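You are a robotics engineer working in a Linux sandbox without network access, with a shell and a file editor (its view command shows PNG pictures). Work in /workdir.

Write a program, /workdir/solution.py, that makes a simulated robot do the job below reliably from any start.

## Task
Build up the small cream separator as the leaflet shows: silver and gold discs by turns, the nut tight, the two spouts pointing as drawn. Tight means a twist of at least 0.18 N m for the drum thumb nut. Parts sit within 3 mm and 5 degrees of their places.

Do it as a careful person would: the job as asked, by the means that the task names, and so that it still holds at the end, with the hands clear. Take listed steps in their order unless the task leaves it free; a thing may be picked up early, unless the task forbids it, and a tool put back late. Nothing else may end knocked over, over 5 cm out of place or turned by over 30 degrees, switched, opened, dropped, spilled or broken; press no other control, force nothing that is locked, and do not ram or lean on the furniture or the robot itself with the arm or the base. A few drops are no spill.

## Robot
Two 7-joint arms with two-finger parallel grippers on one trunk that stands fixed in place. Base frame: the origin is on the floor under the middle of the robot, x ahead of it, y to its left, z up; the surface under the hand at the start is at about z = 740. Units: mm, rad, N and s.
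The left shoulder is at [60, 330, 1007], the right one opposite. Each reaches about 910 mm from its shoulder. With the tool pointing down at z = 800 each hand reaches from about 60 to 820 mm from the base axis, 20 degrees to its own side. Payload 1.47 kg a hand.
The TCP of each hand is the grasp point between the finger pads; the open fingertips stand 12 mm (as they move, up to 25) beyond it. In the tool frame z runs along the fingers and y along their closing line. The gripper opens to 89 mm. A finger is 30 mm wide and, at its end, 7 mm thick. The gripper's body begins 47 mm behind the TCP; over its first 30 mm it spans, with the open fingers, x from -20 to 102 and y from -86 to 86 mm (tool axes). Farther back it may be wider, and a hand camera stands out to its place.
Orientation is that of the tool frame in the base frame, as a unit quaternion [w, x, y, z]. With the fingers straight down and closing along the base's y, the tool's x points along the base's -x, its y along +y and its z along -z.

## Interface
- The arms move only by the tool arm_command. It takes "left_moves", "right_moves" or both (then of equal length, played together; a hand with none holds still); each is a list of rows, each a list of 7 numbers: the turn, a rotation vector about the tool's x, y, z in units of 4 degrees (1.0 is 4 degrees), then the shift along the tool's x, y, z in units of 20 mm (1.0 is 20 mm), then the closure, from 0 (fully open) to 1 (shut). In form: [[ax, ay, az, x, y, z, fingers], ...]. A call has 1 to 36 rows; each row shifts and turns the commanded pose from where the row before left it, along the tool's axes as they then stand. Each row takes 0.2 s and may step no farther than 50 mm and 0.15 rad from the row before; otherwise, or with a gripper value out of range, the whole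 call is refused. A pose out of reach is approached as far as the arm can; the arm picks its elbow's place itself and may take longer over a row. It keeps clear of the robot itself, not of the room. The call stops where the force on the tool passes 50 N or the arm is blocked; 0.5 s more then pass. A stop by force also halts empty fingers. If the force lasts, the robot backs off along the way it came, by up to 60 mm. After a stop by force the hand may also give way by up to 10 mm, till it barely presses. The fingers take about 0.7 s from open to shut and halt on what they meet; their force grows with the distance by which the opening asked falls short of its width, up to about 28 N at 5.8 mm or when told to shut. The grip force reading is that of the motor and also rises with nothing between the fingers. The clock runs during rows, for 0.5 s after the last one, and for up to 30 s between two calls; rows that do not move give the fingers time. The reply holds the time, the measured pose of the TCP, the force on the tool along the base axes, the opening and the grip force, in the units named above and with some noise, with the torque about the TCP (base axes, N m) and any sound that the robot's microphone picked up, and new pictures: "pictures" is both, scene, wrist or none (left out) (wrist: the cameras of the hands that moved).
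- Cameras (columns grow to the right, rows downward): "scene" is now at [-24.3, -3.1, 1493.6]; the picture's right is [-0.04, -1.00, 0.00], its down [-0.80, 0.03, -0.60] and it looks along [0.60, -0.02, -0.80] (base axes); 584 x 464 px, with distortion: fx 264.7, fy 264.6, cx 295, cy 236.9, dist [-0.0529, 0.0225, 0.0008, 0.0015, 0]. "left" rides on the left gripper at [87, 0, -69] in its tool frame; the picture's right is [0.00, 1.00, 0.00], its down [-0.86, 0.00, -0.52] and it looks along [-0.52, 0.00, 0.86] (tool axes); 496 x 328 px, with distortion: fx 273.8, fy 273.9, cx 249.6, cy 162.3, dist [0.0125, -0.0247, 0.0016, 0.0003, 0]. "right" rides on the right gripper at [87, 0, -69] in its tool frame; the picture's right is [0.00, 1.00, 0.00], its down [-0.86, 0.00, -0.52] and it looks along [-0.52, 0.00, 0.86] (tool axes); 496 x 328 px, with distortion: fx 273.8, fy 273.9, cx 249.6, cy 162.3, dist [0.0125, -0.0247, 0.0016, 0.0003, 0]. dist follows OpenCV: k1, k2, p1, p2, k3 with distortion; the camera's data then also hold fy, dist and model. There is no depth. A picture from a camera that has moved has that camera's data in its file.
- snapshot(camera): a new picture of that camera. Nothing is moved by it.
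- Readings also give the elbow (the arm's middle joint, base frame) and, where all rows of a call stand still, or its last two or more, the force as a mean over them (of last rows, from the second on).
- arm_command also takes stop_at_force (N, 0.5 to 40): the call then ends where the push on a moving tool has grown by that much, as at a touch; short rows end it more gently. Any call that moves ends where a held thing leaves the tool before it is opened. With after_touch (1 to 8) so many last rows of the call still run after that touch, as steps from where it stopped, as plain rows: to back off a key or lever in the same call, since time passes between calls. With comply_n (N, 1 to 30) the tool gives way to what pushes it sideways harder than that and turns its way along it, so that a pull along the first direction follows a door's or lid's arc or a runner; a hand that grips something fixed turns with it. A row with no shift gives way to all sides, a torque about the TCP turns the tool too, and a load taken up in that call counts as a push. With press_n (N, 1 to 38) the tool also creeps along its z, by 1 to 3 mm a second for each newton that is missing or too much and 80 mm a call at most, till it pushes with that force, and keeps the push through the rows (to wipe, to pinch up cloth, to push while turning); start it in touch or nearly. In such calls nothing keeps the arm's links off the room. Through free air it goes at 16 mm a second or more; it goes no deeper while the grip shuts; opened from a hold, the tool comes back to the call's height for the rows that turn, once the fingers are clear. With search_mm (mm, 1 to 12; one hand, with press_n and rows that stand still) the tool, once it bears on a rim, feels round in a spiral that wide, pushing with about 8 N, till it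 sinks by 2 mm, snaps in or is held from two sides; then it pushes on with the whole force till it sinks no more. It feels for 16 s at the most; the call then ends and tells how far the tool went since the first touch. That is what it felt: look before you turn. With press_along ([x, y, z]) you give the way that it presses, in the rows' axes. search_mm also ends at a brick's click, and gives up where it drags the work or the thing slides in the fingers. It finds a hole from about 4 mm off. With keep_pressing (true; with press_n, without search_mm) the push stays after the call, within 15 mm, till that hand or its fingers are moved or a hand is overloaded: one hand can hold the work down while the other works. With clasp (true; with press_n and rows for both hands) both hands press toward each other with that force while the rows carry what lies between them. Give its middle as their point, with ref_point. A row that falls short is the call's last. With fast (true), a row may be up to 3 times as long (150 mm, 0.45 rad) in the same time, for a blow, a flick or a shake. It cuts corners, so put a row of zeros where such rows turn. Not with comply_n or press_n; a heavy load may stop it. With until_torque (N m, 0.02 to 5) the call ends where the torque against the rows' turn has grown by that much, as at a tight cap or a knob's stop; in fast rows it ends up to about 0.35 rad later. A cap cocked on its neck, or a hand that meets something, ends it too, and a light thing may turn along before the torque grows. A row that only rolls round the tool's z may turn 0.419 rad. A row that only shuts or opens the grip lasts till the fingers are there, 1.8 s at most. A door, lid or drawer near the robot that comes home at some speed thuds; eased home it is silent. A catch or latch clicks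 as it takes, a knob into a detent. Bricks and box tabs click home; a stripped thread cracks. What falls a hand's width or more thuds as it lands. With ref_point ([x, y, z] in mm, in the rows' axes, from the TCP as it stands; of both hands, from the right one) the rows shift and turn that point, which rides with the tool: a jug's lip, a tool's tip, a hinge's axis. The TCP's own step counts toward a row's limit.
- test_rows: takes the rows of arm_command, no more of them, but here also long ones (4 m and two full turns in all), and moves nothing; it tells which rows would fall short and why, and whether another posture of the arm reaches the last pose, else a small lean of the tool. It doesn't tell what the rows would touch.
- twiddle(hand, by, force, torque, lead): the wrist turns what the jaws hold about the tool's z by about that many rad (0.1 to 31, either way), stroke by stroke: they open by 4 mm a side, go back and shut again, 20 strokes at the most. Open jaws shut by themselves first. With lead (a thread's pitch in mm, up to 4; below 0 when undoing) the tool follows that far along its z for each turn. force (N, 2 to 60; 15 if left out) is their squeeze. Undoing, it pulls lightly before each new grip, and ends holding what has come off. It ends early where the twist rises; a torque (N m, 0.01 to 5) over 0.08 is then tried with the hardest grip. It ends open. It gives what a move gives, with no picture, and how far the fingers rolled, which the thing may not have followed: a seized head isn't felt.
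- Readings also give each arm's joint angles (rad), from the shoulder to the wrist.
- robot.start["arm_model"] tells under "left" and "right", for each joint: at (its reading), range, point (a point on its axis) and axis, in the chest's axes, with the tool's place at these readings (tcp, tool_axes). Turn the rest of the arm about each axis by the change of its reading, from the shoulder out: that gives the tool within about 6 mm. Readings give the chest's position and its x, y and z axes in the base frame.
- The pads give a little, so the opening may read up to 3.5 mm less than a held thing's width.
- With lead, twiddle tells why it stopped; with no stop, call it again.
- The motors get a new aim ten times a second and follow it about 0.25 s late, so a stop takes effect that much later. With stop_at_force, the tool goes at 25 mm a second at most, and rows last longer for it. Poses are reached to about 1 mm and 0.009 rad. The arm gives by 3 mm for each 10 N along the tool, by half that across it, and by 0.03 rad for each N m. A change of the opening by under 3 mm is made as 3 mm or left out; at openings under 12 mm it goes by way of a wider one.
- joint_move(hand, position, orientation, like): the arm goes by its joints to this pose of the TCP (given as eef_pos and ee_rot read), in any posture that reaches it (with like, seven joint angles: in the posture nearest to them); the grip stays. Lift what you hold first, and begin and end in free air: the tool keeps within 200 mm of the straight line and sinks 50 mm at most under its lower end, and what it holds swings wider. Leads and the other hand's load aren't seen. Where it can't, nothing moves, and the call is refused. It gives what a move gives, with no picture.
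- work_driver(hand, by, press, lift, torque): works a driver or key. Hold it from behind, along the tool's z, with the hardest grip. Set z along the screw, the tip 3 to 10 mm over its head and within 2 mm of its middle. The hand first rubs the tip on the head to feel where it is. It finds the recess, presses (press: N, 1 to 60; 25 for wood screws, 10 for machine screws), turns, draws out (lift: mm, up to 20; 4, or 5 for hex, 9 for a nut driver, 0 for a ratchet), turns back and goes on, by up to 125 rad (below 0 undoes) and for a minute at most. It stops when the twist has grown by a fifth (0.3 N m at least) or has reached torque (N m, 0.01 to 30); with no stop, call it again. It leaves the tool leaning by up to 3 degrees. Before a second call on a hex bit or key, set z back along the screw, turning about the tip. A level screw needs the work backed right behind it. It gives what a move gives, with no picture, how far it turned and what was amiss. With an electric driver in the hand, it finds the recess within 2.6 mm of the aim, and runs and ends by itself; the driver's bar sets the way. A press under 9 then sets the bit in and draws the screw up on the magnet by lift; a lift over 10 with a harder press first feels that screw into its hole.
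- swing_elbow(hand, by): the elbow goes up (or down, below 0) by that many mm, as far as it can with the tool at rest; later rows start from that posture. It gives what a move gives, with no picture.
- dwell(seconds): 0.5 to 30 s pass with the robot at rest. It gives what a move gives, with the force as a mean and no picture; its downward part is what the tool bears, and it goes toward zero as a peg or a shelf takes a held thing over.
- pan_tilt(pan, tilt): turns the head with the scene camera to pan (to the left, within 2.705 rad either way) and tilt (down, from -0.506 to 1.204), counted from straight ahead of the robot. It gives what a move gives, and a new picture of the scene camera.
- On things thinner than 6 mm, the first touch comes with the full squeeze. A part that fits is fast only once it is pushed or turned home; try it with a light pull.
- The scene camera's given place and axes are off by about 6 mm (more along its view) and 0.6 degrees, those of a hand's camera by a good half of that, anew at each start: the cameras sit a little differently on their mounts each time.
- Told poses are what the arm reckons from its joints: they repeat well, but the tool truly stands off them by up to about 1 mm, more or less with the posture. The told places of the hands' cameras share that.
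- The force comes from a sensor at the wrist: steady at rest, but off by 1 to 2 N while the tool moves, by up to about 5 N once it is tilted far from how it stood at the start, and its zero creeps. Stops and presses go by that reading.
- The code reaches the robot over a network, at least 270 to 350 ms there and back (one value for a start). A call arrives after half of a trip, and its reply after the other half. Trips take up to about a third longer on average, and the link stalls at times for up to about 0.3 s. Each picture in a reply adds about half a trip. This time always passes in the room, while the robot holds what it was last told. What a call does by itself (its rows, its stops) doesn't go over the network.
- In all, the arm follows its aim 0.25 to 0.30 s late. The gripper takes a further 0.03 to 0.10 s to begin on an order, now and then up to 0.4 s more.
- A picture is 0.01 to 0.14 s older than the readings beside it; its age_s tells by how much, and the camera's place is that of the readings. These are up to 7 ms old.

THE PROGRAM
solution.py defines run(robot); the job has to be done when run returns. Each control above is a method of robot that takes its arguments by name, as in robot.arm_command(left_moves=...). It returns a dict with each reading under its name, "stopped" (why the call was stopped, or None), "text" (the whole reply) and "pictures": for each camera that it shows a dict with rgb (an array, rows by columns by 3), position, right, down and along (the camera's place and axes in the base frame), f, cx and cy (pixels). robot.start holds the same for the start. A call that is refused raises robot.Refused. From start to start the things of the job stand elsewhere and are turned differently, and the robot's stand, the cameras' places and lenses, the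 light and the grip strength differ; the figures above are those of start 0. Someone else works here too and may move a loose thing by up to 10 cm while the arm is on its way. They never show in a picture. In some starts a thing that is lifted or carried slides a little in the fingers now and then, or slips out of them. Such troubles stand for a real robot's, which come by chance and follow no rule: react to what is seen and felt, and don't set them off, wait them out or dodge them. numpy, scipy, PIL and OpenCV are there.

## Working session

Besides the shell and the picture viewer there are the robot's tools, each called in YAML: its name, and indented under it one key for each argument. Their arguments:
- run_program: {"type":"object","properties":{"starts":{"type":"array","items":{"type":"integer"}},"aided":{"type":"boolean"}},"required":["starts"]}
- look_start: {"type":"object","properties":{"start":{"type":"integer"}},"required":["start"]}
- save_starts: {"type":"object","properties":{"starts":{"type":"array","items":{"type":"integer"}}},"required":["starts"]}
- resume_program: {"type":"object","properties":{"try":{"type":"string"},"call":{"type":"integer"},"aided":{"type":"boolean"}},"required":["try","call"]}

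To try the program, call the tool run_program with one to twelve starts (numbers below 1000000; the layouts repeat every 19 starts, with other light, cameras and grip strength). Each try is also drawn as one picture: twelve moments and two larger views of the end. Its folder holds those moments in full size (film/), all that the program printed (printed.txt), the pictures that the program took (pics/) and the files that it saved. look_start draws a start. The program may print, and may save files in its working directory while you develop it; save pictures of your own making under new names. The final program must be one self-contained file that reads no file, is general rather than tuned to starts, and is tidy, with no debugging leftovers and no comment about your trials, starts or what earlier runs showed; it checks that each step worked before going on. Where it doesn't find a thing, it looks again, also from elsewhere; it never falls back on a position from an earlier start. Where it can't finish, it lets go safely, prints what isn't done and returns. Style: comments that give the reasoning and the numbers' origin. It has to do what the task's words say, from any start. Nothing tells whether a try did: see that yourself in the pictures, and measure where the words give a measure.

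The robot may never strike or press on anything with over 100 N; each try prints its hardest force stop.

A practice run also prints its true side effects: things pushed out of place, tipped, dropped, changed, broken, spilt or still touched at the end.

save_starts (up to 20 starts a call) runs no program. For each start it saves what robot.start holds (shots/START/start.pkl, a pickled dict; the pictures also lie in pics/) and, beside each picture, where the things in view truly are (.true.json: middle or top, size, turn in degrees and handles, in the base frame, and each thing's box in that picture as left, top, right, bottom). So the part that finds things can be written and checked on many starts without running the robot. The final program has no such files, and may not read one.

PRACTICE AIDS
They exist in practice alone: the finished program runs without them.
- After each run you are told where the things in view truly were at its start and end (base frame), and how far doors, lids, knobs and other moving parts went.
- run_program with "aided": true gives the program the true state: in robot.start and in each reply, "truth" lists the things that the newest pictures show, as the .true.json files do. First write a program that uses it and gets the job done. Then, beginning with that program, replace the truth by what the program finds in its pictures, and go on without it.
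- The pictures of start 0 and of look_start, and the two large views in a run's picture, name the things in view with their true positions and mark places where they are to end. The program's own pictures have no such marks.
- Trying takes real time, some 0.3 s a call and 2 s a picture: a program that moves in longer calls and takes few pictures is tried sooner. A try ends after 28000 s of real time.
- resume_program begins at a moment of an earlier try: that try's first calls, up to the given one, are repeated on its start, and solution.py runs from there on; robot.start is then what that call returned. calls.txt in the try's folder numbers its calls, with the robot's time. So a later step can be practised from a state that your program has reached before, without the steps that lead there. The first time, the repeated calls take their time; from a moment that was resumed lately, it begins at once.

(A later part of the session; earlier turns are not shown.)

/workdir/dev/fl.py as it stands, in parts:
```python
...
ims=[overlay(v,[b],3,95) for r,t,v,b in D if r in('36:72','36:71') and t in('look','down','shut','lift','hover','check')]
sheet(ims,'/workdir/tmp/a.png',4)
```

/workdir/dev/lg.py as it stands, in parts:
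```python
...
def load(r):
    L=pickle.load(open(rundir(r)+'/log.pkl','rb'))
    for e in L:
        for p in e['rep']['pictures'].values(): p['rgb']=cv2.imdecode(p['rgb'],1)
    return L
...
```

run_program:
  starts: [150,151,152,153,154,155,156,157,158,159,160,161]

```text
start 150: the program ran to its end; ended at 856 s after 240 calls; force stops 0; side effects: none; picture: runs/048_start150/film.png
truly, at the start (base frame, mm): drum base middle [453.0, -41.0, 779.0], turned -79.0 degrees; cone disc middle [514.0, 292.0, 771.0], turned -79.0 degrees; cone disc middle [411.0, 362.0, 771.0], turned -79.0 degrees; cone disc middle [444.0, 189.0, 771.0], turned -79.0 degrees; cone disc middle [531.0, 206.0, 771.0], turned -79.0 degrees; cone disc middle [427.0, 275.0, 771.0], turned -79.0 degrees; top disc middle [497.0, 379.0, 775.0], turned -79.0 degrees; drum hood middle [348.0, -90.0, 770.0], turned 147.0 degrees; milk spout middle [418.0, -333.0, 759.0], turned -97.0 degrees; cream spout middle [583.0, -279.0, 759.0], turned -72.0 degrees; float chamber middle [572.0, -570.0, 762.0], turned -16.0 degrees; float middle [716.0, -198.0, 752.0], turned 105.0 degrees; milk tank middle [712.0, 253.0, 794.0], turned -156.0 degrees; drum thumb nut middle [542.0, 54.0, 746.0], turned 15.0 degrees; peg board middle [471.0, 284.0, 760.0], turned -79.0 degrees; separator stand crank middle [652.0, -50.0, 781.0], turned to 0.0 degrees (shut 0.0, open 360.0)
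truly, at the end (base frame, mm): milk spout middle [527.0, -27.0, 863.0], turned 135.0 degrees; cream spout middle [527.0, -73.0, 893.0], turned -134.0 degrees; float chamber middle [551.0, -51.0, 926.0], turned 29.0 degrees; milk tank middle [552.0, -51.0, 995.0], turned 174.0 degrees; peg board middle [471.0, 284.0, 760.0], turned -79.0 degrees
truly, parts that move: separator stand crank turns from 0 (shut) to 360 (open) degrees: 0 at the start, 0 to 0 on the way, 0 at the end
The separator is built up.

start 151: the program ran to its end; ended at 1030 s after 305 calls; force stops 0; side effects: none; picture: runs/048_start151/film.png
truly, at the start (base frame, mm): drum base middle [478.0, -17.0, 779.0], turned -67.0 degrees; cone disc middle [550.0, 186.0, 771.0], turned -99.0 degrees; cone disc middle [477.0, 287.0, 771.0], turned -99.0 degrees; cone disc middle [449.0, 114.0, 771.0], turned -99.0 degrees; cone disc middle [536.0, 100.0, 771.0], turned -99.0 degrees; cone disc middle [463.0, 201.0, 771.0], turned -99.0 degrees; top disc middle [564.0, 273.0, 775.0], turned -99.0 degrees; drum hood middle [473.0, -121.0, 770.0], turned -109.0 degrees; milk spout middle [439.0, -311.0, 759.0], turned 79.0 degrees; cream spout middle [625.0, -300.0, 759.0], turned 58.0 degrees; float chamber middle [594.0, -580.0, 762.0], turned 86.0 degrees; float middle [465.0, -467.0, 752.0], turned 144.0 degrees; milk tank middle [792.0, 110.0, 794.0], turned 26.0 degrees; drum thumb nut middle [591.0, 13.0, 746.0], turned -115.0 degrees; peg board middle [507.0, 194.0, 760.0], turned -99.0 degrees
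truly, at the end (base frame, mm): milk spout middle [577.0, -76.0, 863.0], turned 135.0 degrees; cream spout middle [577.0, -123.0, 893.0], turned -135.0 degrees; float chamber middle [600.0, -100.0, 926.0], turned 121.0 degrees; milk tank middle [601.0, -101.0, 995.0], turned 4.0 degrees
truly, parts that move: separator stand crank turns from 0 (shut) to 360 (open) degrees: 0 at the start, 0 to 0 on the way, 0 at the end
Trouble: the right hand stopped short (stopped in row 8 (right hand): the held thing left the tool; the commanded pose is now the measured one).
The separator is built up.

start 152: the program ran to its end; ended at 923 s after 256 calls; force stops 0; side effects: none; picture: runs/048_start152/film.png
truly, at the start (base frame, mm): drum base middle [410.0, 112.0, 779.0], turned 74.0 degrees; cone disc middle [485.0, 314.0, 771.0], turned -110.0 degrees; cone disc middle [431.0, 426.0, 771.0], turned -110.0 degrees; cone disc middle [372.0, 261.0, 771.0], turned -110.0 degrees; cone disc middle [455.0, 231.0, 771.0], turned -110.0 degrees; cone disc middle [402.0, 343.0, 771.0], turned -110.0 degrees; top disc middle [514.0, 396.0, 775.0], turned -110.0 degrees; drum hood middle [409.0, -40.0, 770.0], turned -78.0 degrees; milk spout middle [408.0, -219.0, 759.0], turned -87.0 degrees; cream spout middle [589.0, -114.0, 760.0], turned 176.0 degrees; float chamber middle [492.0, -398.0, 762.0], turned -10.0 degrees; float middle [641.0, -352.0, 752.0], turned 78.0 degrees; milk tank middle [798.0, 233.0, 794.0], turned 46.0 degrees; drum thumb nut middle [525.0, 149.0, 746.0], turned -61.0 degrees; peg board middle [443.0, 328.0, 760.0], turned -110.0 degrees; separator stand crank middle [652.0, 0.0, 781.0], turned to 0.0 degrees (shut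 0.0, open 360.0)
truly, at the end (base frame, mm): milk spout middle [527.0, 23.0, 863.0], turned 135.0 degrees; cream spout middle [527.0, -23.0, 893.0], turned -136.0 degrees; float chamber middle [550.0, 0.0, 926.0], turned 31.0 degrees; milk tank middle [551.0, 0.0, 995.0], turned 19.0 degrees; peg board middle [443.0, 328.0, 760.0], turned -110.0 degrees
truly, parts that move: separator stand crank turns from 0 (shut) to 360 (open) degrees: 0 at the start, 0 to 0 on the way, 0 at the end
Trouble: the cream spout does not sit right.
The separator is built up.

start 153: the program ran to its end; ended at 856 s after 243 calls; force stops 0; side effects: none; picture: runs/048_start153/film.png
truly, at the start (base frame, mm): drum base middle [636.0, -55.0, 779.0], turned 158.0 degrees; cone disc middle [413.0, 195.0, 771.0], turned -96.0 degrees; cone disc middle [335.0, 292.0, 771.0], turned -96.0 degrees; cone disc middle [316.0, 117.0, 771.0], turned -96.0 degrees; cone disc middle [403.0, 107.0, 771.0], turned -96.0 degrees; cone disc middle [325.0, 204.0, 771.0], turned -96.0 degrees; top disc middle [422.0, 282.0, 775.0], turned -96.0 degrees; drum hood middle [362.0, -87.0, 770.0], turned -31.0 degrees; milk spout middle [354.0, -312.0, 759.0], turned 140.0 degrees; cream spout middle [572.0, -276.0, 759.0], turned 118.0 degrees; float chamber middle [372.0, -524.0, 762.0], turned -131.0 degrees; float middle [615.0, -474.0, 752.0], turned -20.0 degrees; milk tank middle [659.0, 218.0, 794.0], turned -96.0 degrees; drum thumb nut middle [537.0, 39.0, 746.0], turned -44.0 degrees; peg board middle [369.0, 199.0, 760.0], turned -96.0 degrees; separator stand crank middle [602.0, -100.0, 781.0], turned to 0.0 degrees (shut 0.0, open 360.0)
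truly, at the end (base frame, mm): milk spout middle [477.0, -77.0, 863.0], turned 136.0 degrees; cream spout middle [477.0, -124.0, 893.0], turned -135.0 degrees; float chamber middle [500.0, -101.0, 926.0], turned -70.0 degrees; milk tank middle [501.0, -101.0, 995.0], turned -130.0 degrees
truly, parts that move: separator stand crank turns from 0 (shut) to 360 (open) degrees: 0 at the start, 0 to 0 on the way, -0 at the end
The separator is built up.

start 154: the program ran to its end; ended at 824 s after 243 calls; force stops 0; side effects: none; picture: runs/048_start154/film.png
truly, at the start (base frame, mm): drum base middle [429.0, -51.0, 779.0], turned -92.0 degrees; cone disc middle [526.0, 154.0, 771.0], turned -90.0 degrees; cone disc middle [438.0, 241.0, 771.0], turned -90.0 degrees; cone disc middle [438.0, 65.0, 771.0], turned -90.0 degrees; cone disc middle [526.0, 66.0, 771.0], turned -90.0 degrees; cone disc middle [438.0, 153.0, 771.0], turned -90.0 degrees; top disc middle [526.0, 242.0, 775.0], turned -90.0 degrees; drum hood middle [724.0, -17.0, 770.0], turned 121.0 degrees; milk spout middle [447.0, -206.0, 759.0], turned 80.0 degrees; cream spout middle [711.0, -259.0, 759.0], turned -93.0 degrees; float chamber middle [488.0, -602.0, 762.0], turned 23.0 degrees; float middle [671.0, -399.0, 752.0], turned -160.0 degrees; milk tank middle [806.0, 225.0, 794.0], turned -151.0 degrees; drum thumb nut middle [641.0, 65.0, 746.0], turned 158.0 degrees; peg board middle [482.0, 153.0, 760.0], turned -90.0 degrees
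truly, at the end (base frame, mm): milk spout middle [577.0, -126.0, 863.0], turned 136.0 degrees; cream spout middle [577.0, -173.0, 893.0], turned -135.0 degrees; float chamber middle [600.0, -151.0, 926.0], turned 64.0 degrees; milk tank middle [600.0, -150.0, 995.0], turned 176.0 degrees
truly, parts that move: separator stand crank turns from 0 (shut) to 360 (open) degrees: 0 at the start, 0 to 0 on the way, 0 at the end
Trouble: the drum hood is not where it was.
The separator is built up.

start 155: the program ran to its end; ended at 841 s after 236 calls; force stops 0; side effects: none; picture: runs/048_start155/film.png
truly, at the start (base frame, mm): drum base middle [524.0, -146.0, 779.0], turned -25.0 degrees; cone disc middle [581.0, 196.0, 771.0], turned -87.0 degrees; cone disc middle [488.0, 279.0, 771.0], turned -87.0 degrees; cone disc middle [497.0, 103.0, 771.0], turned -87.0 degrees; cone disc middle [585.0, 108.0, 771.0], turned -87.0 degrees; cone disc middle [493.0, 191.0, 771.0], turned -87.0 degrees; top disc middle [576.0, 284.0, 775.0], turned -87.0 degrees; drum hood middle [486.0, -253.0, 770.0], turned 71.0 degrees; milk spout middle [511.0, -396.0, 759.0], turned -180.0 degrees; cream spout middle [730.0, -329.0, 759.0], turned -160.0 degrees; float chamber middle [489.0, -544.0, 762.0], turned 171.0 degrees; float middle [784.0, -460.0, 752.0], turned -84.0 degrees; milk tank middle [908.0, 171.0, 794.0], turned 68.0 degrees; drum thumb nut middle [546.0, -26.0, 746.0], turned -127.0 degrees; peg board middle [537.0, 193.0, 760.0], turned -87.0 degrees; separator stand crank middle [752.0, -100.0, 781.0], turned to 0.0 degrees (shut 0.0, open 360.0)
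truly, at the end (base frame, mm): milk spout middle [628.0, -76.0, 863.0], turned 136.0 degrees; cream spout middle [628.0, -123.0, 893.0], turned -135.0 degrees; float chamber middle [650.0, -100.0, 926.0], turned -148.0 degrees; milk tank middle [649.0, -100.0, 995.0], turned 72.0 degrees
truly, parts that move: separator stand crank turns from 0 (shut) to 360 (open) degrees: 0 at the start, 0 to 0 on the way, 0 at the end
The separator is built up.

start 156: the program ran to its end; ended at 1088 s after 299 calls; force stops 0; side effects: none; picture: runs/048_start156/film.png
truly, at the start (base frame, mm): drum base middle [722.0, 67.0, 779.0], turned 114.0 degrees; cone disc middle [477.0, 66.0, 771.0], turned -89.0 degrees; cone disc middle [388.0, 153.0, 771.0], turned -89.0 degrees; cone disc middle [390.0, -23.0, 771.0], turned -89.0 degrees; cone disc middle [478.0, -22.0, 771.0], turned -89.0 degrees; cone disc middle [389.0, 65.0, 771.0], turned -89.0 degrees; top disc middle [476.0, 154.0, 775.0], turned -89.0 degrees; drum hood middle [447.0, -172.0, 770.0], turned 50.0 degrees; milk spout middle [404.0, -371.0, 759.0], turned -89.0 degrees; cream spout middle [632.0, -340.0, 759.0], turned 18.0 degrees; float chamber middle [427.0, -589.0, 762.0], turned 78.0 degrees; float middle [652.0, -488.0, 752.0], turned -1.0 degrees; milk tank middle [689.0, 247.0, 794.0], turned -167.0 degrees; drum thumb nut middle [767.0, -49.0, 746.0], turned -103.0 degrees; peg board middle [433.0, 66.0, 760.0], turned -89.0 degrees; separator stand crank middle [652.0, -150.0, 781.0], turned to 0.0 degrees (shut 0.0, open 360.0)
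truly, at the end (base frame, mm): milk spout middle [527.0, -127.0, 863.0], turned 136.0 degrees; cream spout middle [527.0, -173.0, 893.0], turned -135.0 degrees; float chamber middle [550.0, -150.0, 926.0], turned 134.0 degrees; milk tank middle [550.0, -150.0, 995.0], turned 156.0 degrees
truly, parts that move: separator stand crank turns from 0 (shut) to 360 (open) degrees: 0 at the start, 0 to 0 on the way, 0 at the end
Trouble: the right hand stopped short (stopped in row 9 (right hand): the held thing left the tool; the commanded pose is now the measured one).
Trouble: the right hand stopped short (stopped in row 4 (right hand): the held thing left the tool; the commanded pose is now the measured one).
Trouble: the right hand stopped short (stopped in row 5 (right hand): the held thing left the tool; the commanded pose is now the measured one).
The separator is built up.

start 157: the program ran to its end; ended at 849 s after 252 calls; force stops 0; side effects: none; picture: runs/048_start157/film.png
truly, at the start (base frame, mm): drum base middle [423.0, -84.0, 779.0], turned -87.0 degrees; cone disc middle [558.0, 109.0, 771.0], turned -96.0 degrees; cone disc middle [479.0, 205.0, 771.0], turned -96.0 degrees; cone disc middle [462.0, 30.0, 771.0], turned -96.0 degrees; cone disc middle [549.0, 21.0, 771.0], turned -96.0 degrees; cone disc middle [470.0, 117.0, 771.0], turned -96.0 degrees; top disc middle [567.0, 196.0, 775.0], turned -96.0 degrees; drum hood middle [448.0, -221.0, 770.0], turned -5.0 degrees; milk spout middle [465.0, -399.0, 759.0], turned -51.0 degrees; cream spout middle [690.0, -317.0, 759.0], turned -73.0 degrees; float chamber middle [500.0, -635.0, 762.0], turned 64.0 degrees; float middle [710.0, -473.0, 752.0], turned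 58.0 degrees; milk tank middle [758.0, 204.0, 794.0], turned 126.0 degrees; drum thumb nut middle [784.0, -68.0, 746.0], turned 78.0 degrees; peg board middle [514.0, 113.0, 760.0], turned -96.0 degrees; separator stand crank middle [702.0, -150.0, 781.0], turned to 0.0 degrees (shut 0.0, open 360.0)
truly, at the end (base frame, mm): milk spout middle [579.0, -127.0, 863.0], turned 135.0 degrees; cream spout middle [576.0, -172.0, 893.0], turned -137.0 degrees; float chamber middle [601.0, -151.0, 926.0], turned 104.0 degrees; milk tank middle [600.0, -151.0, 995.0], turned 94.0 degrees
truly, parts that move: separator stand crank turns from 0 (shut) to 360 (open) degrees: 0 at the start, 0 to 0 on the way, 0 at the end
The separator is built up.

start 158: the program ran to its end; ended at 845 s after 241 calls; force stops 0; side effects: none; picture: runs/048_start158/film.png
truly, at the start (base frame, mm): drum base middle [415.0, -105.0, 779.0], turned 53.0 degrees; cone disc middle [478.0, 151.0, 771.0], turned -88.0 degrees; cone disc middle [387.0, 235.0, 771.0], turned -88.0 degrees; cone disc middle [393.0, 60.0, 771.0], turned -88.0 degrees; cone disc middle [481.0, 63.0, 771.0], turned -88.0 degrees; cone disc middle [390.0, 148.0, 771.0], turned -88.0 degrees; top disc middle [475.0, 239.0, 775.0], turned -88.0 degrees; drum hood middle [662.0, -196.0, 770.0], turned 165.0 degrees; milk spout middle [406.0, -332.0, 759.0], turned 116.0 degrees; cream spout middle [624.0, -361.0, 759.0], turned 143.0 degrees; float chamber middle [534.0, -673.0, 762.0], turned 8.0 degrees; float middle [629.0, -553.0, 752.0], turned -118.0 degrees; milk tank middle [751.0, 137.0, 794.0], turned -84.0 degrees; drum thumb nut middle [542.0, -35.0, 746.0], turned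 168.0 degrees; peg board middle [434.0, 149.0, 760.0], turned -88.0 degrees; separator stand crank middle [652.0, -150.0, 781.0], turned to 0.0 degrees (shut 0.0, open 360.0)
truly, at the end (base frame, mm): milk spout middle [528.0, -127.0, 863.0], turned 135.0 degrees; cream spout middle [526.0, -173.0, 893.0], turned -134.0 degrees; float chamber middle [550.0, -150.0, 926.0], turned 56.0 degrees; milk tank middle [550.0, -149.0, 995.0], turned -112.0 degrees
truly, parts that move: separator stand crank turns from 0 (shut) to 360 (open) degrees: 0 at the start, 0 to 0 on the way, 0 at the end
The separator is built up.

start 159: the program ran to its end; ended at 964 s after 270 calls; force stops 0; side effects: none; picture: runs/048_start159/film.png
truly, at the start (base frame, mm): drum base middle [455.0, 27.0, 779.0], turned -25.0 degrees; cone disc middle [596.0, 250.0, 771.0], turned -98.0 degrees; cone disc middle [521.0, 350.0, 771.0], turned -98.0 degrees; cone disc middle [497.0, 175.0, 771.0], turned -98.0 degrees; cone disc middle [584.0, 163.0, 771.0], turned -98.0 degrees; cone disc middle [509.0, 262.0, 771.0], turned -98.0 degrees; top disc middle [608.0, 338.0, 775.0], turned -98.0 degrees; drum hood middle [474.0, -125.0, 770.0], turned -48.0 degrees; milk spout middle [511.0, -291.0, 759.0], turned -104.0 degrees; cream spout middle [714.0, -236.0, 759.0], turned -94.0 degrees; float chamber middle [459.0, -501.0, 762.0], turned 144.0 degrees; float middle [619.0, -446.0, 752.0], turned -145.0 degrees; milk tank middle [778.0, -13.0, 794.0], turned 27.0 degrees; drum thumb nut middle [576.0, 1.0, 746.0], turned 107.0 degrees; peg board middle [553.0, 256.0, 760.0], turned -98.0 degrees
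truly, at the end (base frame, mm): drum base middle [599.0, -100.0, 874.0], turned -2.0 degrees; cone disc middle [599.0, -100.0, 864.0], turned -128.0 degrees; cone disc middle [599.0, -100.0, 869.0], turned -98.0 degrees; cone disc middle [599.0, -100.0, 854.0], turned -125.0 degrees; top disc middle [600.0, -101.0, 883.0], turned -141.0 degrees; drum hood middle [599.0, -100.0, 873.0], turned -82.0 degrees; milk spout middle [577.0, -77.0, 863.0], turned 134.0 degrees; cream spout middle [577.0, -123.0, 893.0], turned -136.0 degrees; float chamber middle [600.0, -100.0, 926.0], turned -179.0 degrees; milk tank middle [600.0, -100.0, 995.0], turned 26.0 degrees; drum thumb nut middle [599.0, -100.0, 910.0], turned 172.0 degrees
truly, parts that move: separator stand crank turns from 0 (shut) to 360 (open) degrees: 0 at the start, 0 to 0 on the way, 0 at the end
Trouble: the right hand stopped short (stopped in row 5 (right hand): the held thing left the tool; the commanded pose is now the measured one).
The separator is built up.

start 160: the program ran to its end; ended at 877 s after 250 calls; force stops 0; side effects: none; picture: runs/048_start160/film.png
truly, at the start (base frame, mm): drum base middle [734.0, -29.0, 779.0], turned 73.0 degrees; cone disc middle [505.0, 100.0, 771.0], turned -92.0 degrees; cone disc middle [420.0, 191.0, 771.0], turned -92.0 degrees; cone disc middle [414.0, 15.0, 771.0], turned -92.0 degrees; cone disc middle [502.0, 12.0, 771.0], turned -92.0 degrees; cone disc middle [417.0, 103.0, 771.0], turned -92.0 degrees; top disc middle [508.0, 188.0, 775.0], turned -92.0 degrees; drum hood middle [486.0, -93.0, 770.0], turned 38.0 degrees; milk spout middle [517.0, -273.0, 759.0], turned -67.0 degrees; cream spout middle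 [709.0, -299.0, 759.0], turned -114.0 degrees; float chamber middle [532.0, -549.0, 762.0], turned -162.0 degrees; float middle [723.0, -524.0, 752.0], turned 165.0 degrees; milk tank middle [715.0, 322.0, 794.0], turned -180.0 degrees; drum thumb nut middle [607.0, 30.0, 746.0], turned 74.0 degrees; peg board middle [461.0, 101.0, 760.0], turned -92.0 degrees; separator stand crank middle [702.0, -100.0, 781.0], turned to 0.0 degrees (shut 0.0, open 360.0)
truly, at the end (base frame, mm): milk spout middle [576.0, -77.0, 863.0], turned 135.0 degrees; cream spout middle [577.0, -123.0, 893.0], turned -135.0 degrees; float chamber middle [600.0, -101.0, 926.0], turned -123.0 degrees; milk tank middle [600.0, -100.0, 995.0], turned 146.0 degrees
truly, parts that move: separator stand crank turns from 0 (shut) to 360 (open) degrees: 0 at the start, 0 to 0 on the way, 0 at the end
Trouble: the drum hood is not where it was.
The separator is built up.

start 161: the program ran to its end; ended at 861 s after 241 calls; force stops 0; side effects: none; picture: runs/048_start161/film.png
truly, at the start (base frame, mm): drum base middle [485.0, 8.0, 779.0], turned -147.0 degrees; cone disc middle [572.0, 209.0, 771.0], turned -85.0 degrees; cone disc middle [477.0, 289.0, 771.0], turned -85.0 degrees; cone disc middle [492.0, 114.0, 771.0], turned -85.0 degrees; cone disc middle [580.0, 121.0, 771.0], turned -85.0 degrees; cone disc middle [485.0, 201.0, 771.0], turned -85.0 degrees; top disc middle [565.0, 296.0, 775.0], turned -85.0 degrees; drum hood middle [512.0, -120.0, 770.0], turned 153.0 degrees; milk spout middle [531.0, -309.0, 759.0], turned 165.0 degrees; cream spout middle [753.0, -320.0, 759.0], turned 131.0 degrees; float chamber middle [611.0, -558.0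, 762.0], turned 67.0 degrees; float middle [758.0, -508.0, 752.0], turned -11.0 degrees; milk tank middle [730.0, 226.0, 794.0], turned 89.0 degrees; drum thumb nut middle [565.0, -9.0, 746.0], turned 171.0 degrees; peg board middle [529.0, 205.0, 760.0], turned -85.0 degrees
truly, at the end (base frame, mm): milk spout middle [627.0, -77.0, 863.0], turned 135.0 degrees; cream spout middle [626.0, -123.0, 893.0], turned -135.0 degrees; float chamber middle [650.0, -100.0, 926.0], turned 101.0 degrees; milk tank middle [651.0, -100.0, 995.0], turned 71.0 degrees
truly, parts that move: separator stand crank turns from 0 (shut) to 360 (open) degrees: 0 at the start, 0 to 0 on the way, 0 at the end
The separator is built up.
```

```bash
cd /workdir/dev; cmp ../solution.py final_v2.py && echo same; cat fin.py | head -30; ls ../runs/048_start159 | head; ls ../runs/048_start159/film | head -20; ls ../runs/048_start159/pics | wc -l
```

```text
same
from rz2 import *
np.set_printoptions(precision=1,suppress=True)
for run in sys.argv[1:]:
    L=load(run); s=int(run.split(':')[1]); c=np.array(STAND[s%19]); last={}
    for e in L:
        for t in e['rep'].get('truth',[]):
            if t['name'] in TNAMES and t['name']!='cone disc': last[t['name']]=t
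    o=[]
    for n,t in last.items():
        f=np.array(t['centre'][:2],float)
        if 'spout' in n: f-=33*toward(t['yaw'])[:2]
        if np.linalg.norm(f-c)<20: o.append(f"{TNAMES[n]} {f-c} z{t['foot_top_z'][0]-740:.0f}"+(f" y{t['yaw']:.0f}" if 'spout' in n or 'base' in n else '')+(f" t{t['tilt']}" if t['tilt'] else ''))
    print(run,' | '.join(o))
calls.txt
film
film.png
pics
printed.txt
solution.py
00_0s.png
01_37s.png
02_81s.png
03_129s.png
04_195s.png
05_265s.png
06_329s.png
07_449s.png
08_643s.png
09_777s.png
10_863s.png
11_964s.png
300
```

View /workdir/runs/048_start159/film.png

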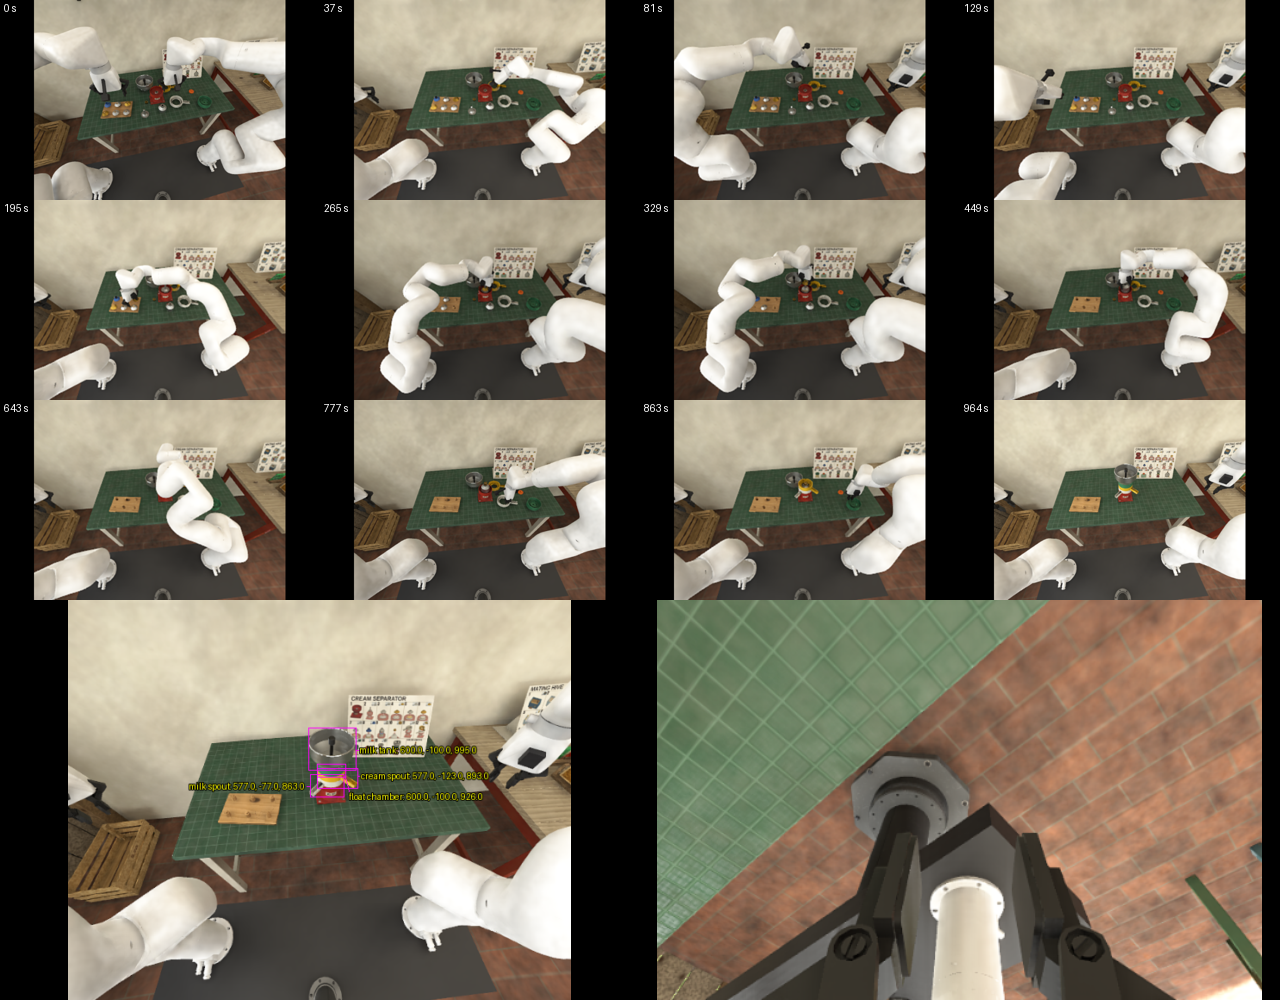

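```bash
cd /workdir; python3 - <<'EOF'
import cv2,glob,numpy as np
ims=[]
for d in sorted(glob.glob('runs/048_start*')):
    im=cv2.imread(sorted(glob.glob(d+'/film/11_*'))[0]); h,w=im.shape[:2]
    im=cv2.resize(im[int(h*.22):int(h*.72),int(w*.15):int(w*.88)],(426,232),interpolation=cv2.INTER_AREA)
    cv2.putText(im,d[-3:],(4,18),0,.6,(0,0,255),2); ims.append(im)
cv2.imwrite('tmp/a.png',np.vstack([np.hstack(ims[i:i+3]) for i in range(0,12,3)]))
EOF
ls runs/048_start156/pics | head -6; sed -n '1,3p;150,160p' runs/048_start156/calls.txt; grep -c twiddle runs/048_start*/calls.txt | tr '\n' ' '
```

```text
000_left.json
000_left.png
000_right.json
000_right.png
000_scene.json
000_scene.png
1 3.9 s joint_move
2 7.7 s joint_move
3 9.2 s pan_tilt
150 487.5 s arm_command
151 488.8 s joint_move
152 490.3 s arm_command
153 492.4 s arm_command
154 499.4 s arm_command
155 501.1 s joint_move
156 505.7 s arm_command
157 509.9 s arm_command
158 516.2 s arm_command
159 521.2 s arm_command
160 531.5 s arm_command
runs/048_start150/calls.txt:4 runs/048_start151/calls.txt:4 runs/048_start152/calls.txt:4 runs/048_start153/calls.txt:5 runs/048_start154/calls.txt:5 runs/048_start155/calls.txt:4 runs/048_start156/calls.txt:4 runs/048_start157/calls.txt:4 runs/048_start158/calls.txt:5 runs/048_start159/calls.txt:5 runs/048_start160/calls.txt:4 runs/048_start161/calls.txt:4 
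```

View /workdir/tmp/a.png

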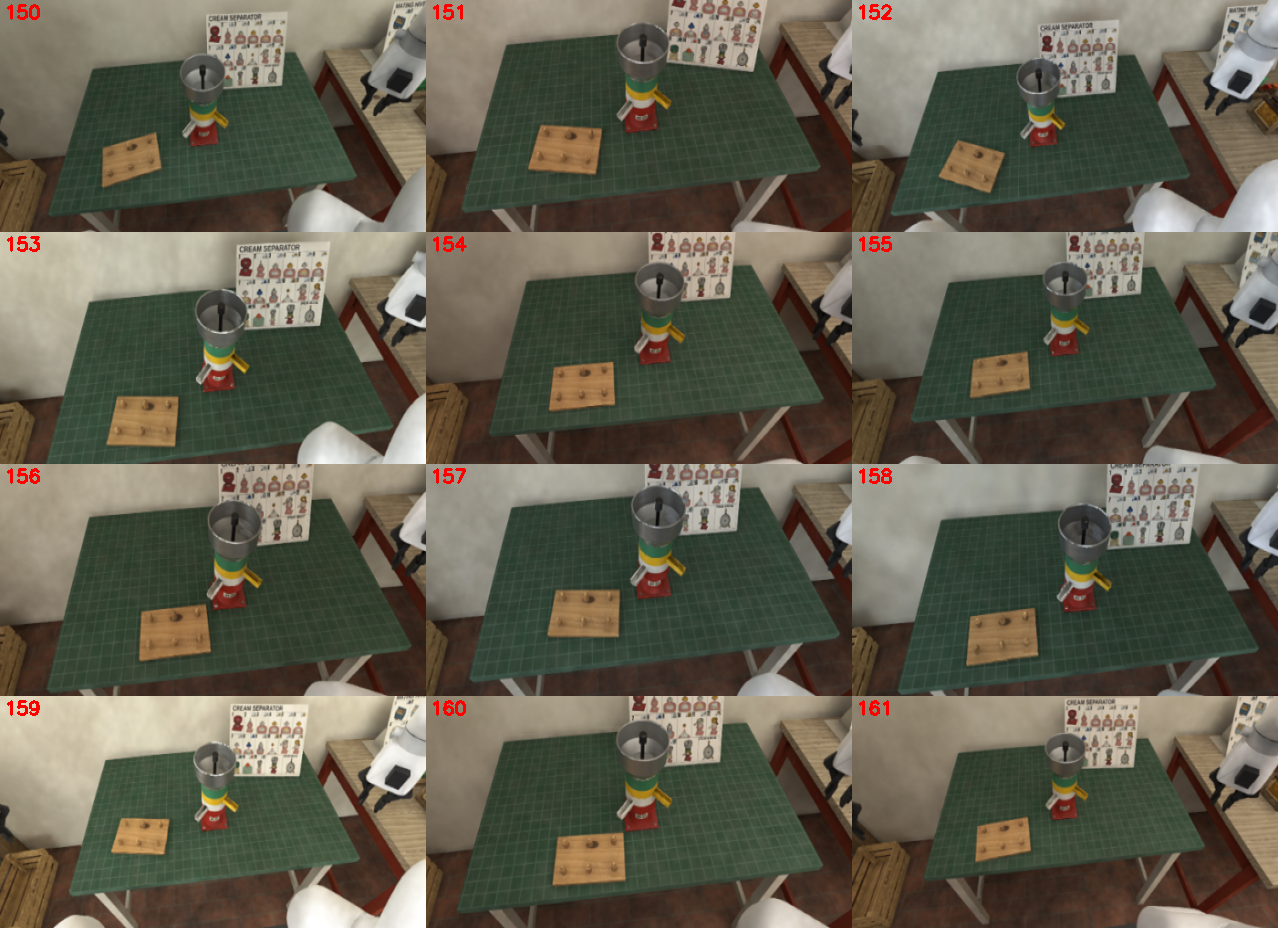

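```bash
cd /workdir; cat > dev/steps.py <<'EOF'
import cv2,glob,json,sys,numpy as np
STAND={0:(550,0),1:(500,-100),2:(600,-150),3:(650,-100),4:(550,-150),5:(600,-150),6:(550,-150),7:(600,-100),8:(600,-100),9:(650,-100),10:(500,-100),11:(450,-50),12:(550,-100),13:(500,-100),14:(650,-150),15:(550,0),16:(550,0),17:(550,-50),18:(600,-100)}
rows=[]
for d in sorted(glob.glob(f'/workdir/runs/{sys.argv[1]}_start*')):
    s=int(d.split('start')[1]); c=np.array(STAND[s%19]); out=[]
    for f in sorted(glob.glob(d+'/pics/*.json')):
        if 'scene' in f or 'true' in f: continue
        j=json.load(open(f)); j=j.get('camera',j)
        p=np.array(j.get('position',j.get('pos'))); a=np.array(j.get('along',j.get('forward')))
        for far in (161.5,190,228):
            q=p+far*a
            if np.linalg.norm(q[:2]-c)<5 and q[2]>855:
                im=cv2.imread(f[:-5]+'.png'); out.append(cv2.resize(im[164-85:164+105,248-95:248+95],(88,88),interpolation=cv2.INTER_AREA)); break
    out=out[:14]+[np.zeros((88,88,3),np.uint8)]*(14-len(out[:14])); r=np.hstack(out); cv2.putText(r,str(s),(1,12),0,.45,(0,255,255),1); rows.append(r)
cv2.imwrite('/workdir/tmp/a.png',np.vstack(rows))
EOF
head -c 400 runs/048_start156/pics/000_left.json; python3 dev/steps.py 048
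```

```text
{"position": [348.0, 158.2, 1132.3], "right": [-0.0027, 1.0, 0.0017], "down": [0.8575, 0.0015, 0.5145], "along": [0.5145, 0.0029, -0.8575], "f": 273.8, "cx": 249.6, "cy": 162.3, "fy": 273.9, "dist": [0.0125, -0.0247, 0.0016, 0.0003, 0], "model": "radial", "age_s": 0.052}
```

View /workdir/tmp/a.png

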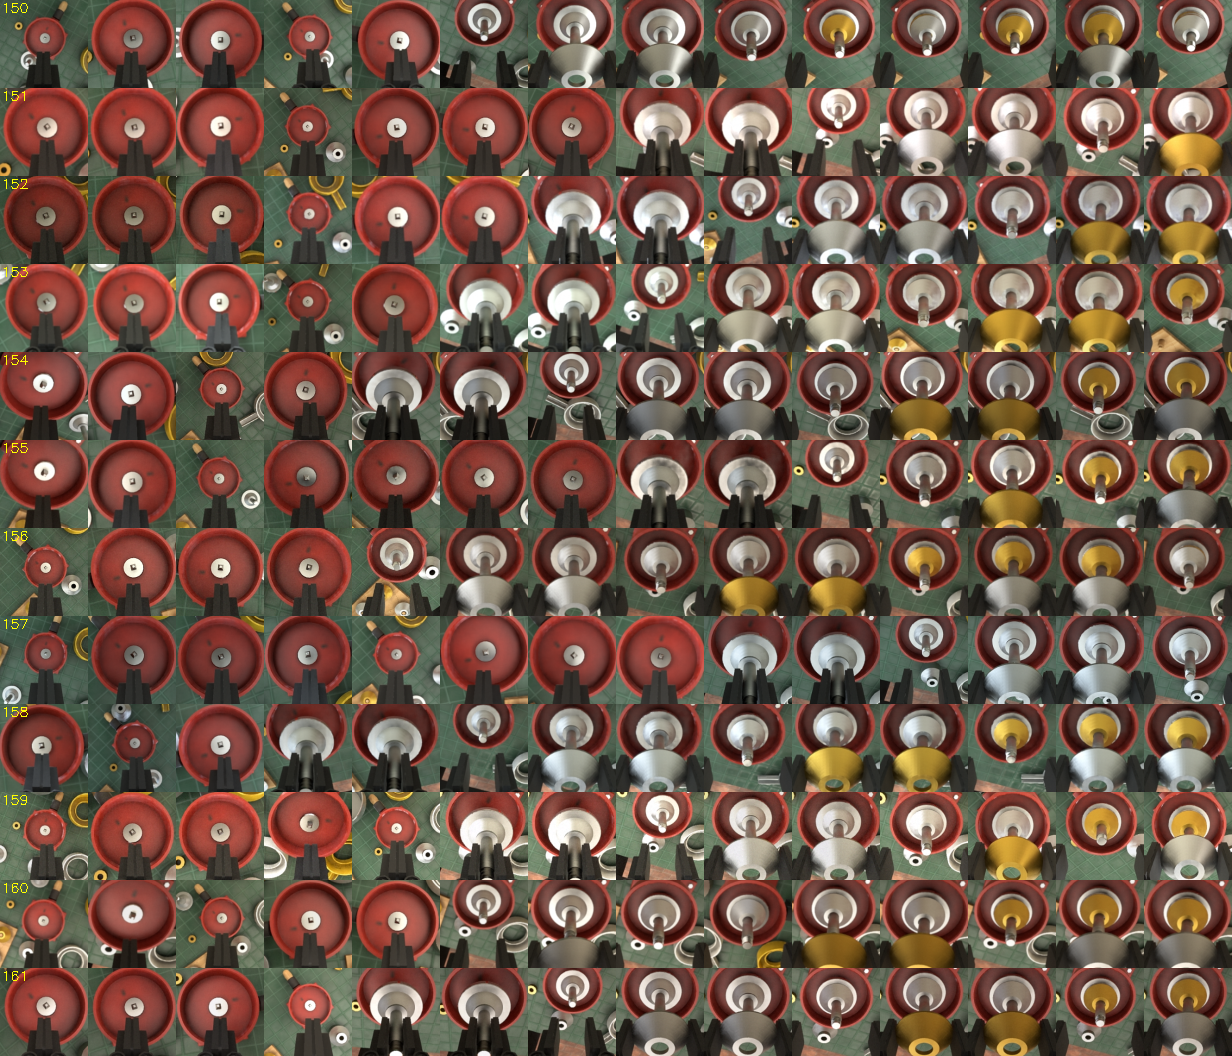

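run_program:
  starts: [162,163,164,165,166,167,168]

```text
start 162: the program ran to its end; ended at 861 s after 251 calls; force stops 0; side effects: none; picture: runs/049_start162/film.png
truly, at the start (base frame, mm): drum base middle [380.0, -14.0, 779.0], turned -18.0 degrees; cone disc middle [473.0, 194.0, 771.0], turned -93.0 degrees; cone disc middle [390.0, 287.0, 771.0], turned -93.0 degrees; cone disc middle [380.0, 111.0, 771.0], turned -93.0 degrees; cone disc middle [468.0, 106.0, 771.0], turned -93.0 degrees; cone disc middle [385.0, 199.0, 771.0], turned -93.0 degrees; top disc middle [478.0, 281.0, 775.0], turned -93.0 degrees; drum hood middle [379.0, -141.0, 770.0], turned -19.0 degrees; milk spout middle [389.0, -303.0, 759.0], turned 77.0 degrees; cream spout middle [557.0, -358.0, 759.0], turned 96.0 degrees; float chamber middle [541.0, -562.0, 762.0], turned -152.0 degrees; float middle [706.0, -70.0, 752.0], turned 78.0 degrees; milk tank middle [736.0, 130.0, 794.0], turned 76.0 degrees; drum thumb nut middle [568.0, -169.0, 746.0], turned -50.0 degrees; peg board middle [429.0, 196.0, 760.0], turned -93.0 degrees; separator stand crank middle [602.0, -100.0, 781.0], turned to 0.0 degrees (shut 0.0, open 360.0)
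truly, at the end (base frame, mm): milk spout middle [478.0, -75.0, 863.0], turned 133.0 degrees; cream spout middle [476.0, -122.0, 893.0], turned -138.0 degrees; float chamber middle [500.0, -100.0, 926.0], turned -111.0 degrees; milk tank middle [501.0, -100.0, 995.0], turned 48.0 degrees
truly, parts that move: separator stand crank turns from 0 (shut) to 360 (open) degrees: 0 at the start, 0 to 0 on the way, 0 at the end
The separator is built up.

start 163: the program ran to its end; ended at 973 s after 269 calls; force stops 0; side effects: none; picture: runs/049_start163/film.png
truly, at the start (base frame, mm): drum base middle [354.0, -27.0, 779.0], turned -128.0 degrees; cone disc middle [363.0, 280.0, 771.0], turned -80.0 degrees; cone disc middle [261.0, 351.0, 771.0], turned -80.0 degrees; cone disc middle [292.0, 178.0, 771.0], turned -80.0 degrees; cone disc middle [379.0, 193.0, 771.0], turned -80.0 degrees; cone disc middle [277.0, 264.0, 771.0], turned -80.0 degrees; top disc middle [347.0, 366.0, 775.0], turned -80.0 degrees; drum hood middle [518.0, 136.0, 770.0], turned 128.0 degrees; milk spout middle [278.0, -221.0, 759.0], turned -104.0 degrees; cream spout middle [476.0, -241.0, 759.0], turned 13.0 degrees; float chamber middle [342.0, -487.0, 762.0], turned -9.0 degrees; float middle [567.0, -444.0, 752.0], turned 133.0 degrees; milk tank middle [694.0, 203.0, 794.0], turned -98.0 degrees; drum thumb nut middle [388.0, 57.0, 746.0], turned -107.0 degrees; peg board middle [320.0, 272.0, 760.0], turned -80.0 degrees; separator stand crank middle [552.0, -50.0, 781.0], turned to 0.0 degrees (shut 0.0, open 360.0)
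truly, at the end (base frame, mm): milk spout middle [427.0, -27.0, 863.0], turned 136.0 degrees; cream spout middle [427.0, -73.0, 893.0], turned -135.0 degrees; float chamber middle [450.0, -50.0, 926.0], turned 88.0 degrees; milk tank middle [451.0, -51.0, 995.0], turned -131.0 degrees; peg board middle [320.0, 272.0, 760.0], turned -80.0 degrees
truly, parts that move: separator stand crank turns from 0 (shut) to 360 (open) degrees: 0 at the start, 0 to 0 on the way, 0 at the end
Trouble: the right hand stopped short (stopped in row 5 (right hand): the held thing left the tool; the commanded pose is now the measured one).
Trouble: the right hand stopped short (stopped in row 11 (right hand): the held thing left the tool; the commanded pose is now the measured one).
The separator is built up.

start 164: the program ran to its end; ended at 957 s after 273 calls; force stops 0; side effects: none; picture: runs/049_start164/film.png
truly, at the start (base frame, mm): drum base middle [621.0, 2.0, 779.0], turned 51.0 degrees; cone disc middle [452.0, 216.0, 771.0], turned -89.0 degrees; cone disc middle [362.0, 302.0, 771.0], turned -89.0 degrees; cone disc middle [365.0, 126.0, 771.0], turned -89.0 degrees; cone disc middle [453.0, 128.0, 771.0], turned -89.0 degrees; cone disc middle [364.0, 214.0, 771.0], turned -89.0 degrees; top disc middle [450.0, 304.0, 775.0], turned -89.0 degrees; drum hood middle [433.0, -62.0, 770.0], turned 151.0 degrees; milk spout middle [405.0, -304.0, 759.0], turned 162.0 degrees; cream spout middle [580.0, -308.0, 759.0], turned -90.0 degrees; float chamber middle [499.0, -514.0, 762.0], turned 107.0 degrees; float middle [711.0, -324.0, 752.0], turned 47.0 degrees; milk tank middle [654.0, 276.0, 794.0], turned 84.0 degrees; drum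 thumb nut middle [586.0, 127.0, 746.0], turned -172.0 degrees; peg board middle [408.0, 215.0, 760.0], turned -89.0 degrees; separator stand crank middle [652.0, -100.0, 781.0], turned to 0.0 degrees (shut 0.0, open 360.0)
truly, at the end (base frame, mm): milk spout middle [527.0, -77.0, 863.0], turned 135.0 degrees; cream spout middle [528.0, -123.0, 893.0], turned -135.0 degrees; float chamber middle [550.0, -101.0, 926.0], turned 152.0 degrees; milk tank middle [550.0, -100.0, 995.0], turned 48.0 degrees
truly, parts that move: separator stand crank turns from 0 (shut) to 360 (open) degrees: 0 at the start, 0 to 0 on the way, 0 at the end
Trouble: the drum base is not where it was.
Trouble: the right hand stopped short (stopped in row 4 (right hand): the held thing left the tool; the commanded pose is now the measured one).
The separator is built up.

start 165: the program ran to its end; ended at 1004 s after 268 calls; force stops 0; side effects: none; picture: runs/049_start165/film.png
truly, at the start (base frame, mm): drum base middle [413.0, -23.0, 779.0], turned 8.0 degrees; cone disc middle [408.0, 198.0, 771.0], turned -85.0 degrees; cone disc middle [312.0, 277.0, 771.0], turned -85.0 degrees; cone disc middle [329.0, 102.0, 771.0], turned -85.0 degrees; cone disc middle [417.0, 110.0, 771.0], turned -85.0 degrees; cone disc middle [321.0, 189.0, 771.0], turned -85.0 degrees; top disc middle [400.0, 285.0, 775.0], turned -85.0 degrees; drum hood middle [315.0, -121.0, 770.0], turned 82.0 degrees; milk spout middle [368.0, -289.0, 759.0], turned 116.0 degrees; cream spout middle [574.0, -265.0, 759.0], turned -9.0 degrees; float chamber middle [368.0, -519.0, 762.0], turned 112.0 degrees; float middle [579.0, -467.0, 752.0], turned 90.0 degrees; milk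 tank middle [758.0, 141.0, 794.0], turned 114.0 degrees; drum thumb nut middle [389.0, -106.0, 746.0], turned -157.0 degrees; peg board middle [365.0, 193.0, 760.0], turned -85.0 degrees; separator stand crank middle [602.0, -100.0, 781.0], turned to 0.0 degrees (shut 0.0, open 360.0)
truly, at the end (base frame, mm): milk spout middle [478.0, -76.0, 863.0], turned 135.0 degrees; cream spout middle [478.0, -123.0, 893.0], turned -134.0 degrees; float chamber middle [501.0, -100.0, 926.0], turned 172.0 degrees; milk tank middle [500.0, -100.0, 995.0], turned 85.0 degrees
truly, parts that move: separator stand crank turns from 0 (shut) to 360 (open) degrees: 0 at the start, 0 to 0 on the way, 0 at the end
Trouble: the right hand stopped short (stopped in row 24 (right hand): the held thing left the tool; the commanded pose is now the measured one).
The separator is built up.

start 166: the program ran to its end; ended at 1002 s after 288 calls; force stops 0; side effects: none; picture: runs/049_start166/film.png
truly, at the start (base frame, mm): drum base middle [496.0, -34.0, 779.0], turned -114.0 degrees; cone disc middle [560.0, 170.0, 771.0], turned -84.0 degrees; cone disc middle [464.0, 249.0, 771.0], turned -84.0 degrees; cone disc middle [482.0, 74.0, 771.0], turned -84.0 degrees; cone disc middle [570.0, 83.0, 771.0], turned -84.0 degrees; cone disc middle [473.0, 161.0, 771.0], turned -84.0 degrees; top disc middle [551.0, 258.0, 775.0], turned -84.0 degrees; drum hood middle [525.0, -190.0, 770.0], turned -3.0 degrees; milk spout middle [491.0, -368.0, 759.0], turned -93.0 degrees; cream spout middle [739.0, -304.0, 759.0], turned -103.0 degrees; float chamber middle [580.0, -559.0, 762.0], turned 172.0 degrees; float middle [602.0, -321.0, 752.0], turned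 84.0 degrees; milk tank middle [791.0, 104.0, 794.0], turned -129.0 degrees; drum thumb nut middle [628.0, -11.0, 746.0], turned 91.0 degrees; peg board middle [517.0, 166.0, 760.0], turned -84.0 degrees
truly, at the end (base frame, mm): milk spout middle [626.0, -127.0, 863.0], turned 135.0 degrees; cream spout middle [627.0, -174.0, 893.0], turned -135.0 degrees; float chamber middle [650.0, -151.0, 926.0], turned -159.0 degrees; milk tank middle [650.0, -150.0, 995.0], turned -131.0 degrees
truly, parts that move: separator stand crank turns from 0 (shut) to 360 (open) degrees: 0 at the start, 0 to 0 on the way, 0 at the end
Trouble: the milk spout does not sit right.
Trouble: the cream spout does not sit right.
The separator is built up.

start 167: the program ran to its end; ended at 822 s after 238 calls; force stops 0; side effects: none; picture: runs/049_start167/film.png
truly, at the start (base frame, mm): drum base middle [387.0, 71.0, 779.0], turned -7.0 degrees; cone disc middle [477.0, 270.0, 771.0], turned -94.0 degrees; cone disc middle [395.0, 364.0, 771.0], turned -94.0 degrees; cone disc middle [384.0, 188.0, 771.0], turned -94.0 degrees; cone disc middle [472.0, 182.0, 771.0], turned -94.0 degrees; cone disc middle [390.0, 276.0, 771.0], turned -94.0 degrees; top disc middle [483.0, 358.0, 775.0], turned -94.0 degrees; drum hood middle [420.0, -40.0, 770.0], turned -16.0 degrees; milk spout middle [448.0, -213.0, 759.0], turned -85.0 degrees; cream spout middle [634.0, -213.0, 759.0], turned -75.0 degrees; float chamber middle [500.0, -412.0, 762.0], turned 44.0 degrees; float middle [696.0, -393.0, 752.0], turned -65.0 degrees; milk tank middle [653.0, 187.0, 794.0], turned -32.0 degrees; drum thumb nut middle [470.0, 71.0, 746.0], turned 55.0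 degrees; peg board middle [434.0, 273.0, 760.0], turned -94.0 degrees; separator stand crank middle [652.0, 0.0, 781.0], turned to 0.0 degrees (shut 0.0, open 360.0)
truly, at the end (base frame, mm): milk spout middle [527.0, 24.0, 863.0], turned 135.0 degrees; cream spout middle [527.0, -23.0, 893.0], turned -134.0 degrees; float chamber middle [551.0, 0.0, 926.0], turned 89.0 degrees; milk tank middle [551.0, 0.0, 995.0], turned -52.0 degrees; peg board middle [434.0, 273.0, 760.0], turned -94.0 degrees
truly, parts that move: separator stand crank turns from 0 (shut) to 360 (open) degrees: 0 at the start, 0 to 0 on the way, 0 at the end
The separator is built up.

start 168: the program ran to its end; ended at 930 s after 268 calls; force stops 0; side effects: none; picture: runs/049_start168/film.png
truly, at the start (base frame, mm): drum base middle [378.0, 118.0, 779.0], turned 118.0 degrees; cone disc middle [458.0, 311.0, 771.0], turned -91.0 degrees; cone disc middle [372.0, 400.0, 771.0], turned -91.0 degrees; cone disc middle [369.0, 224.0, 771.0], turned -91.0 degrees; cone disc middle [457.0, 223.0, 771.0], turned -91.0 degrees; cone disc middle [370.0, 312.0, 771.0], turned -91.0 degrees; top disc middle [460.0, 399.0, 775.0], turned -91.0 degrees; drum hood middle [357.0, -44.0, 770.0], turned -29.0 degrees; milk spout middle [405.0, -220.0, 759.0], turned 159.0 degrees; cream spout middle [640.0, -218.0, 759.0], turned -100.0 degrees; float chamber middle [528.0, -427.0, 762.0], turned 27.0 degrees; float middle [664.0, -394.0, 752.0], turned -54.0 degrees; milk tank middle [642.0, 312.0, 794.0], turned 148.0 degrees; drum thumb nut middle [789.0, 63.0, 746.0], turned -122.0 degrees; separator stand crank middle [652.0, 0.0, 781.0], turned to 0.0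 degrees (shut 0.0, open 360.0); peg board middle [414.0, 311.0, 760.0], turned -91.0 degrees
truly, at the end (base frame, mm): milk spout middle [528.0, 24.0, 863.0], turned 135.0 degrees; cream spout middle [526.0, -22.0, 893.0], turned -137.0 degrees; float chamber middle [551.0, 0.0, 926.0], turned 72.0 degrees; milk tank middle [551.0, -1.0, 995.0], turned 116.0 degrees; peg board middle [414.0, 311.0, 760.0], turned -91.0 degrees
truly, parts that move: separator stand crank turns from 0 (shut) to 360 (open) degrees: 0 at the start, 0 to 0 on the way, 0 at the end
Trouble: the gold disc is not where it was.
Trouble: the drum hood is not where it was.
The separator is built up.
```

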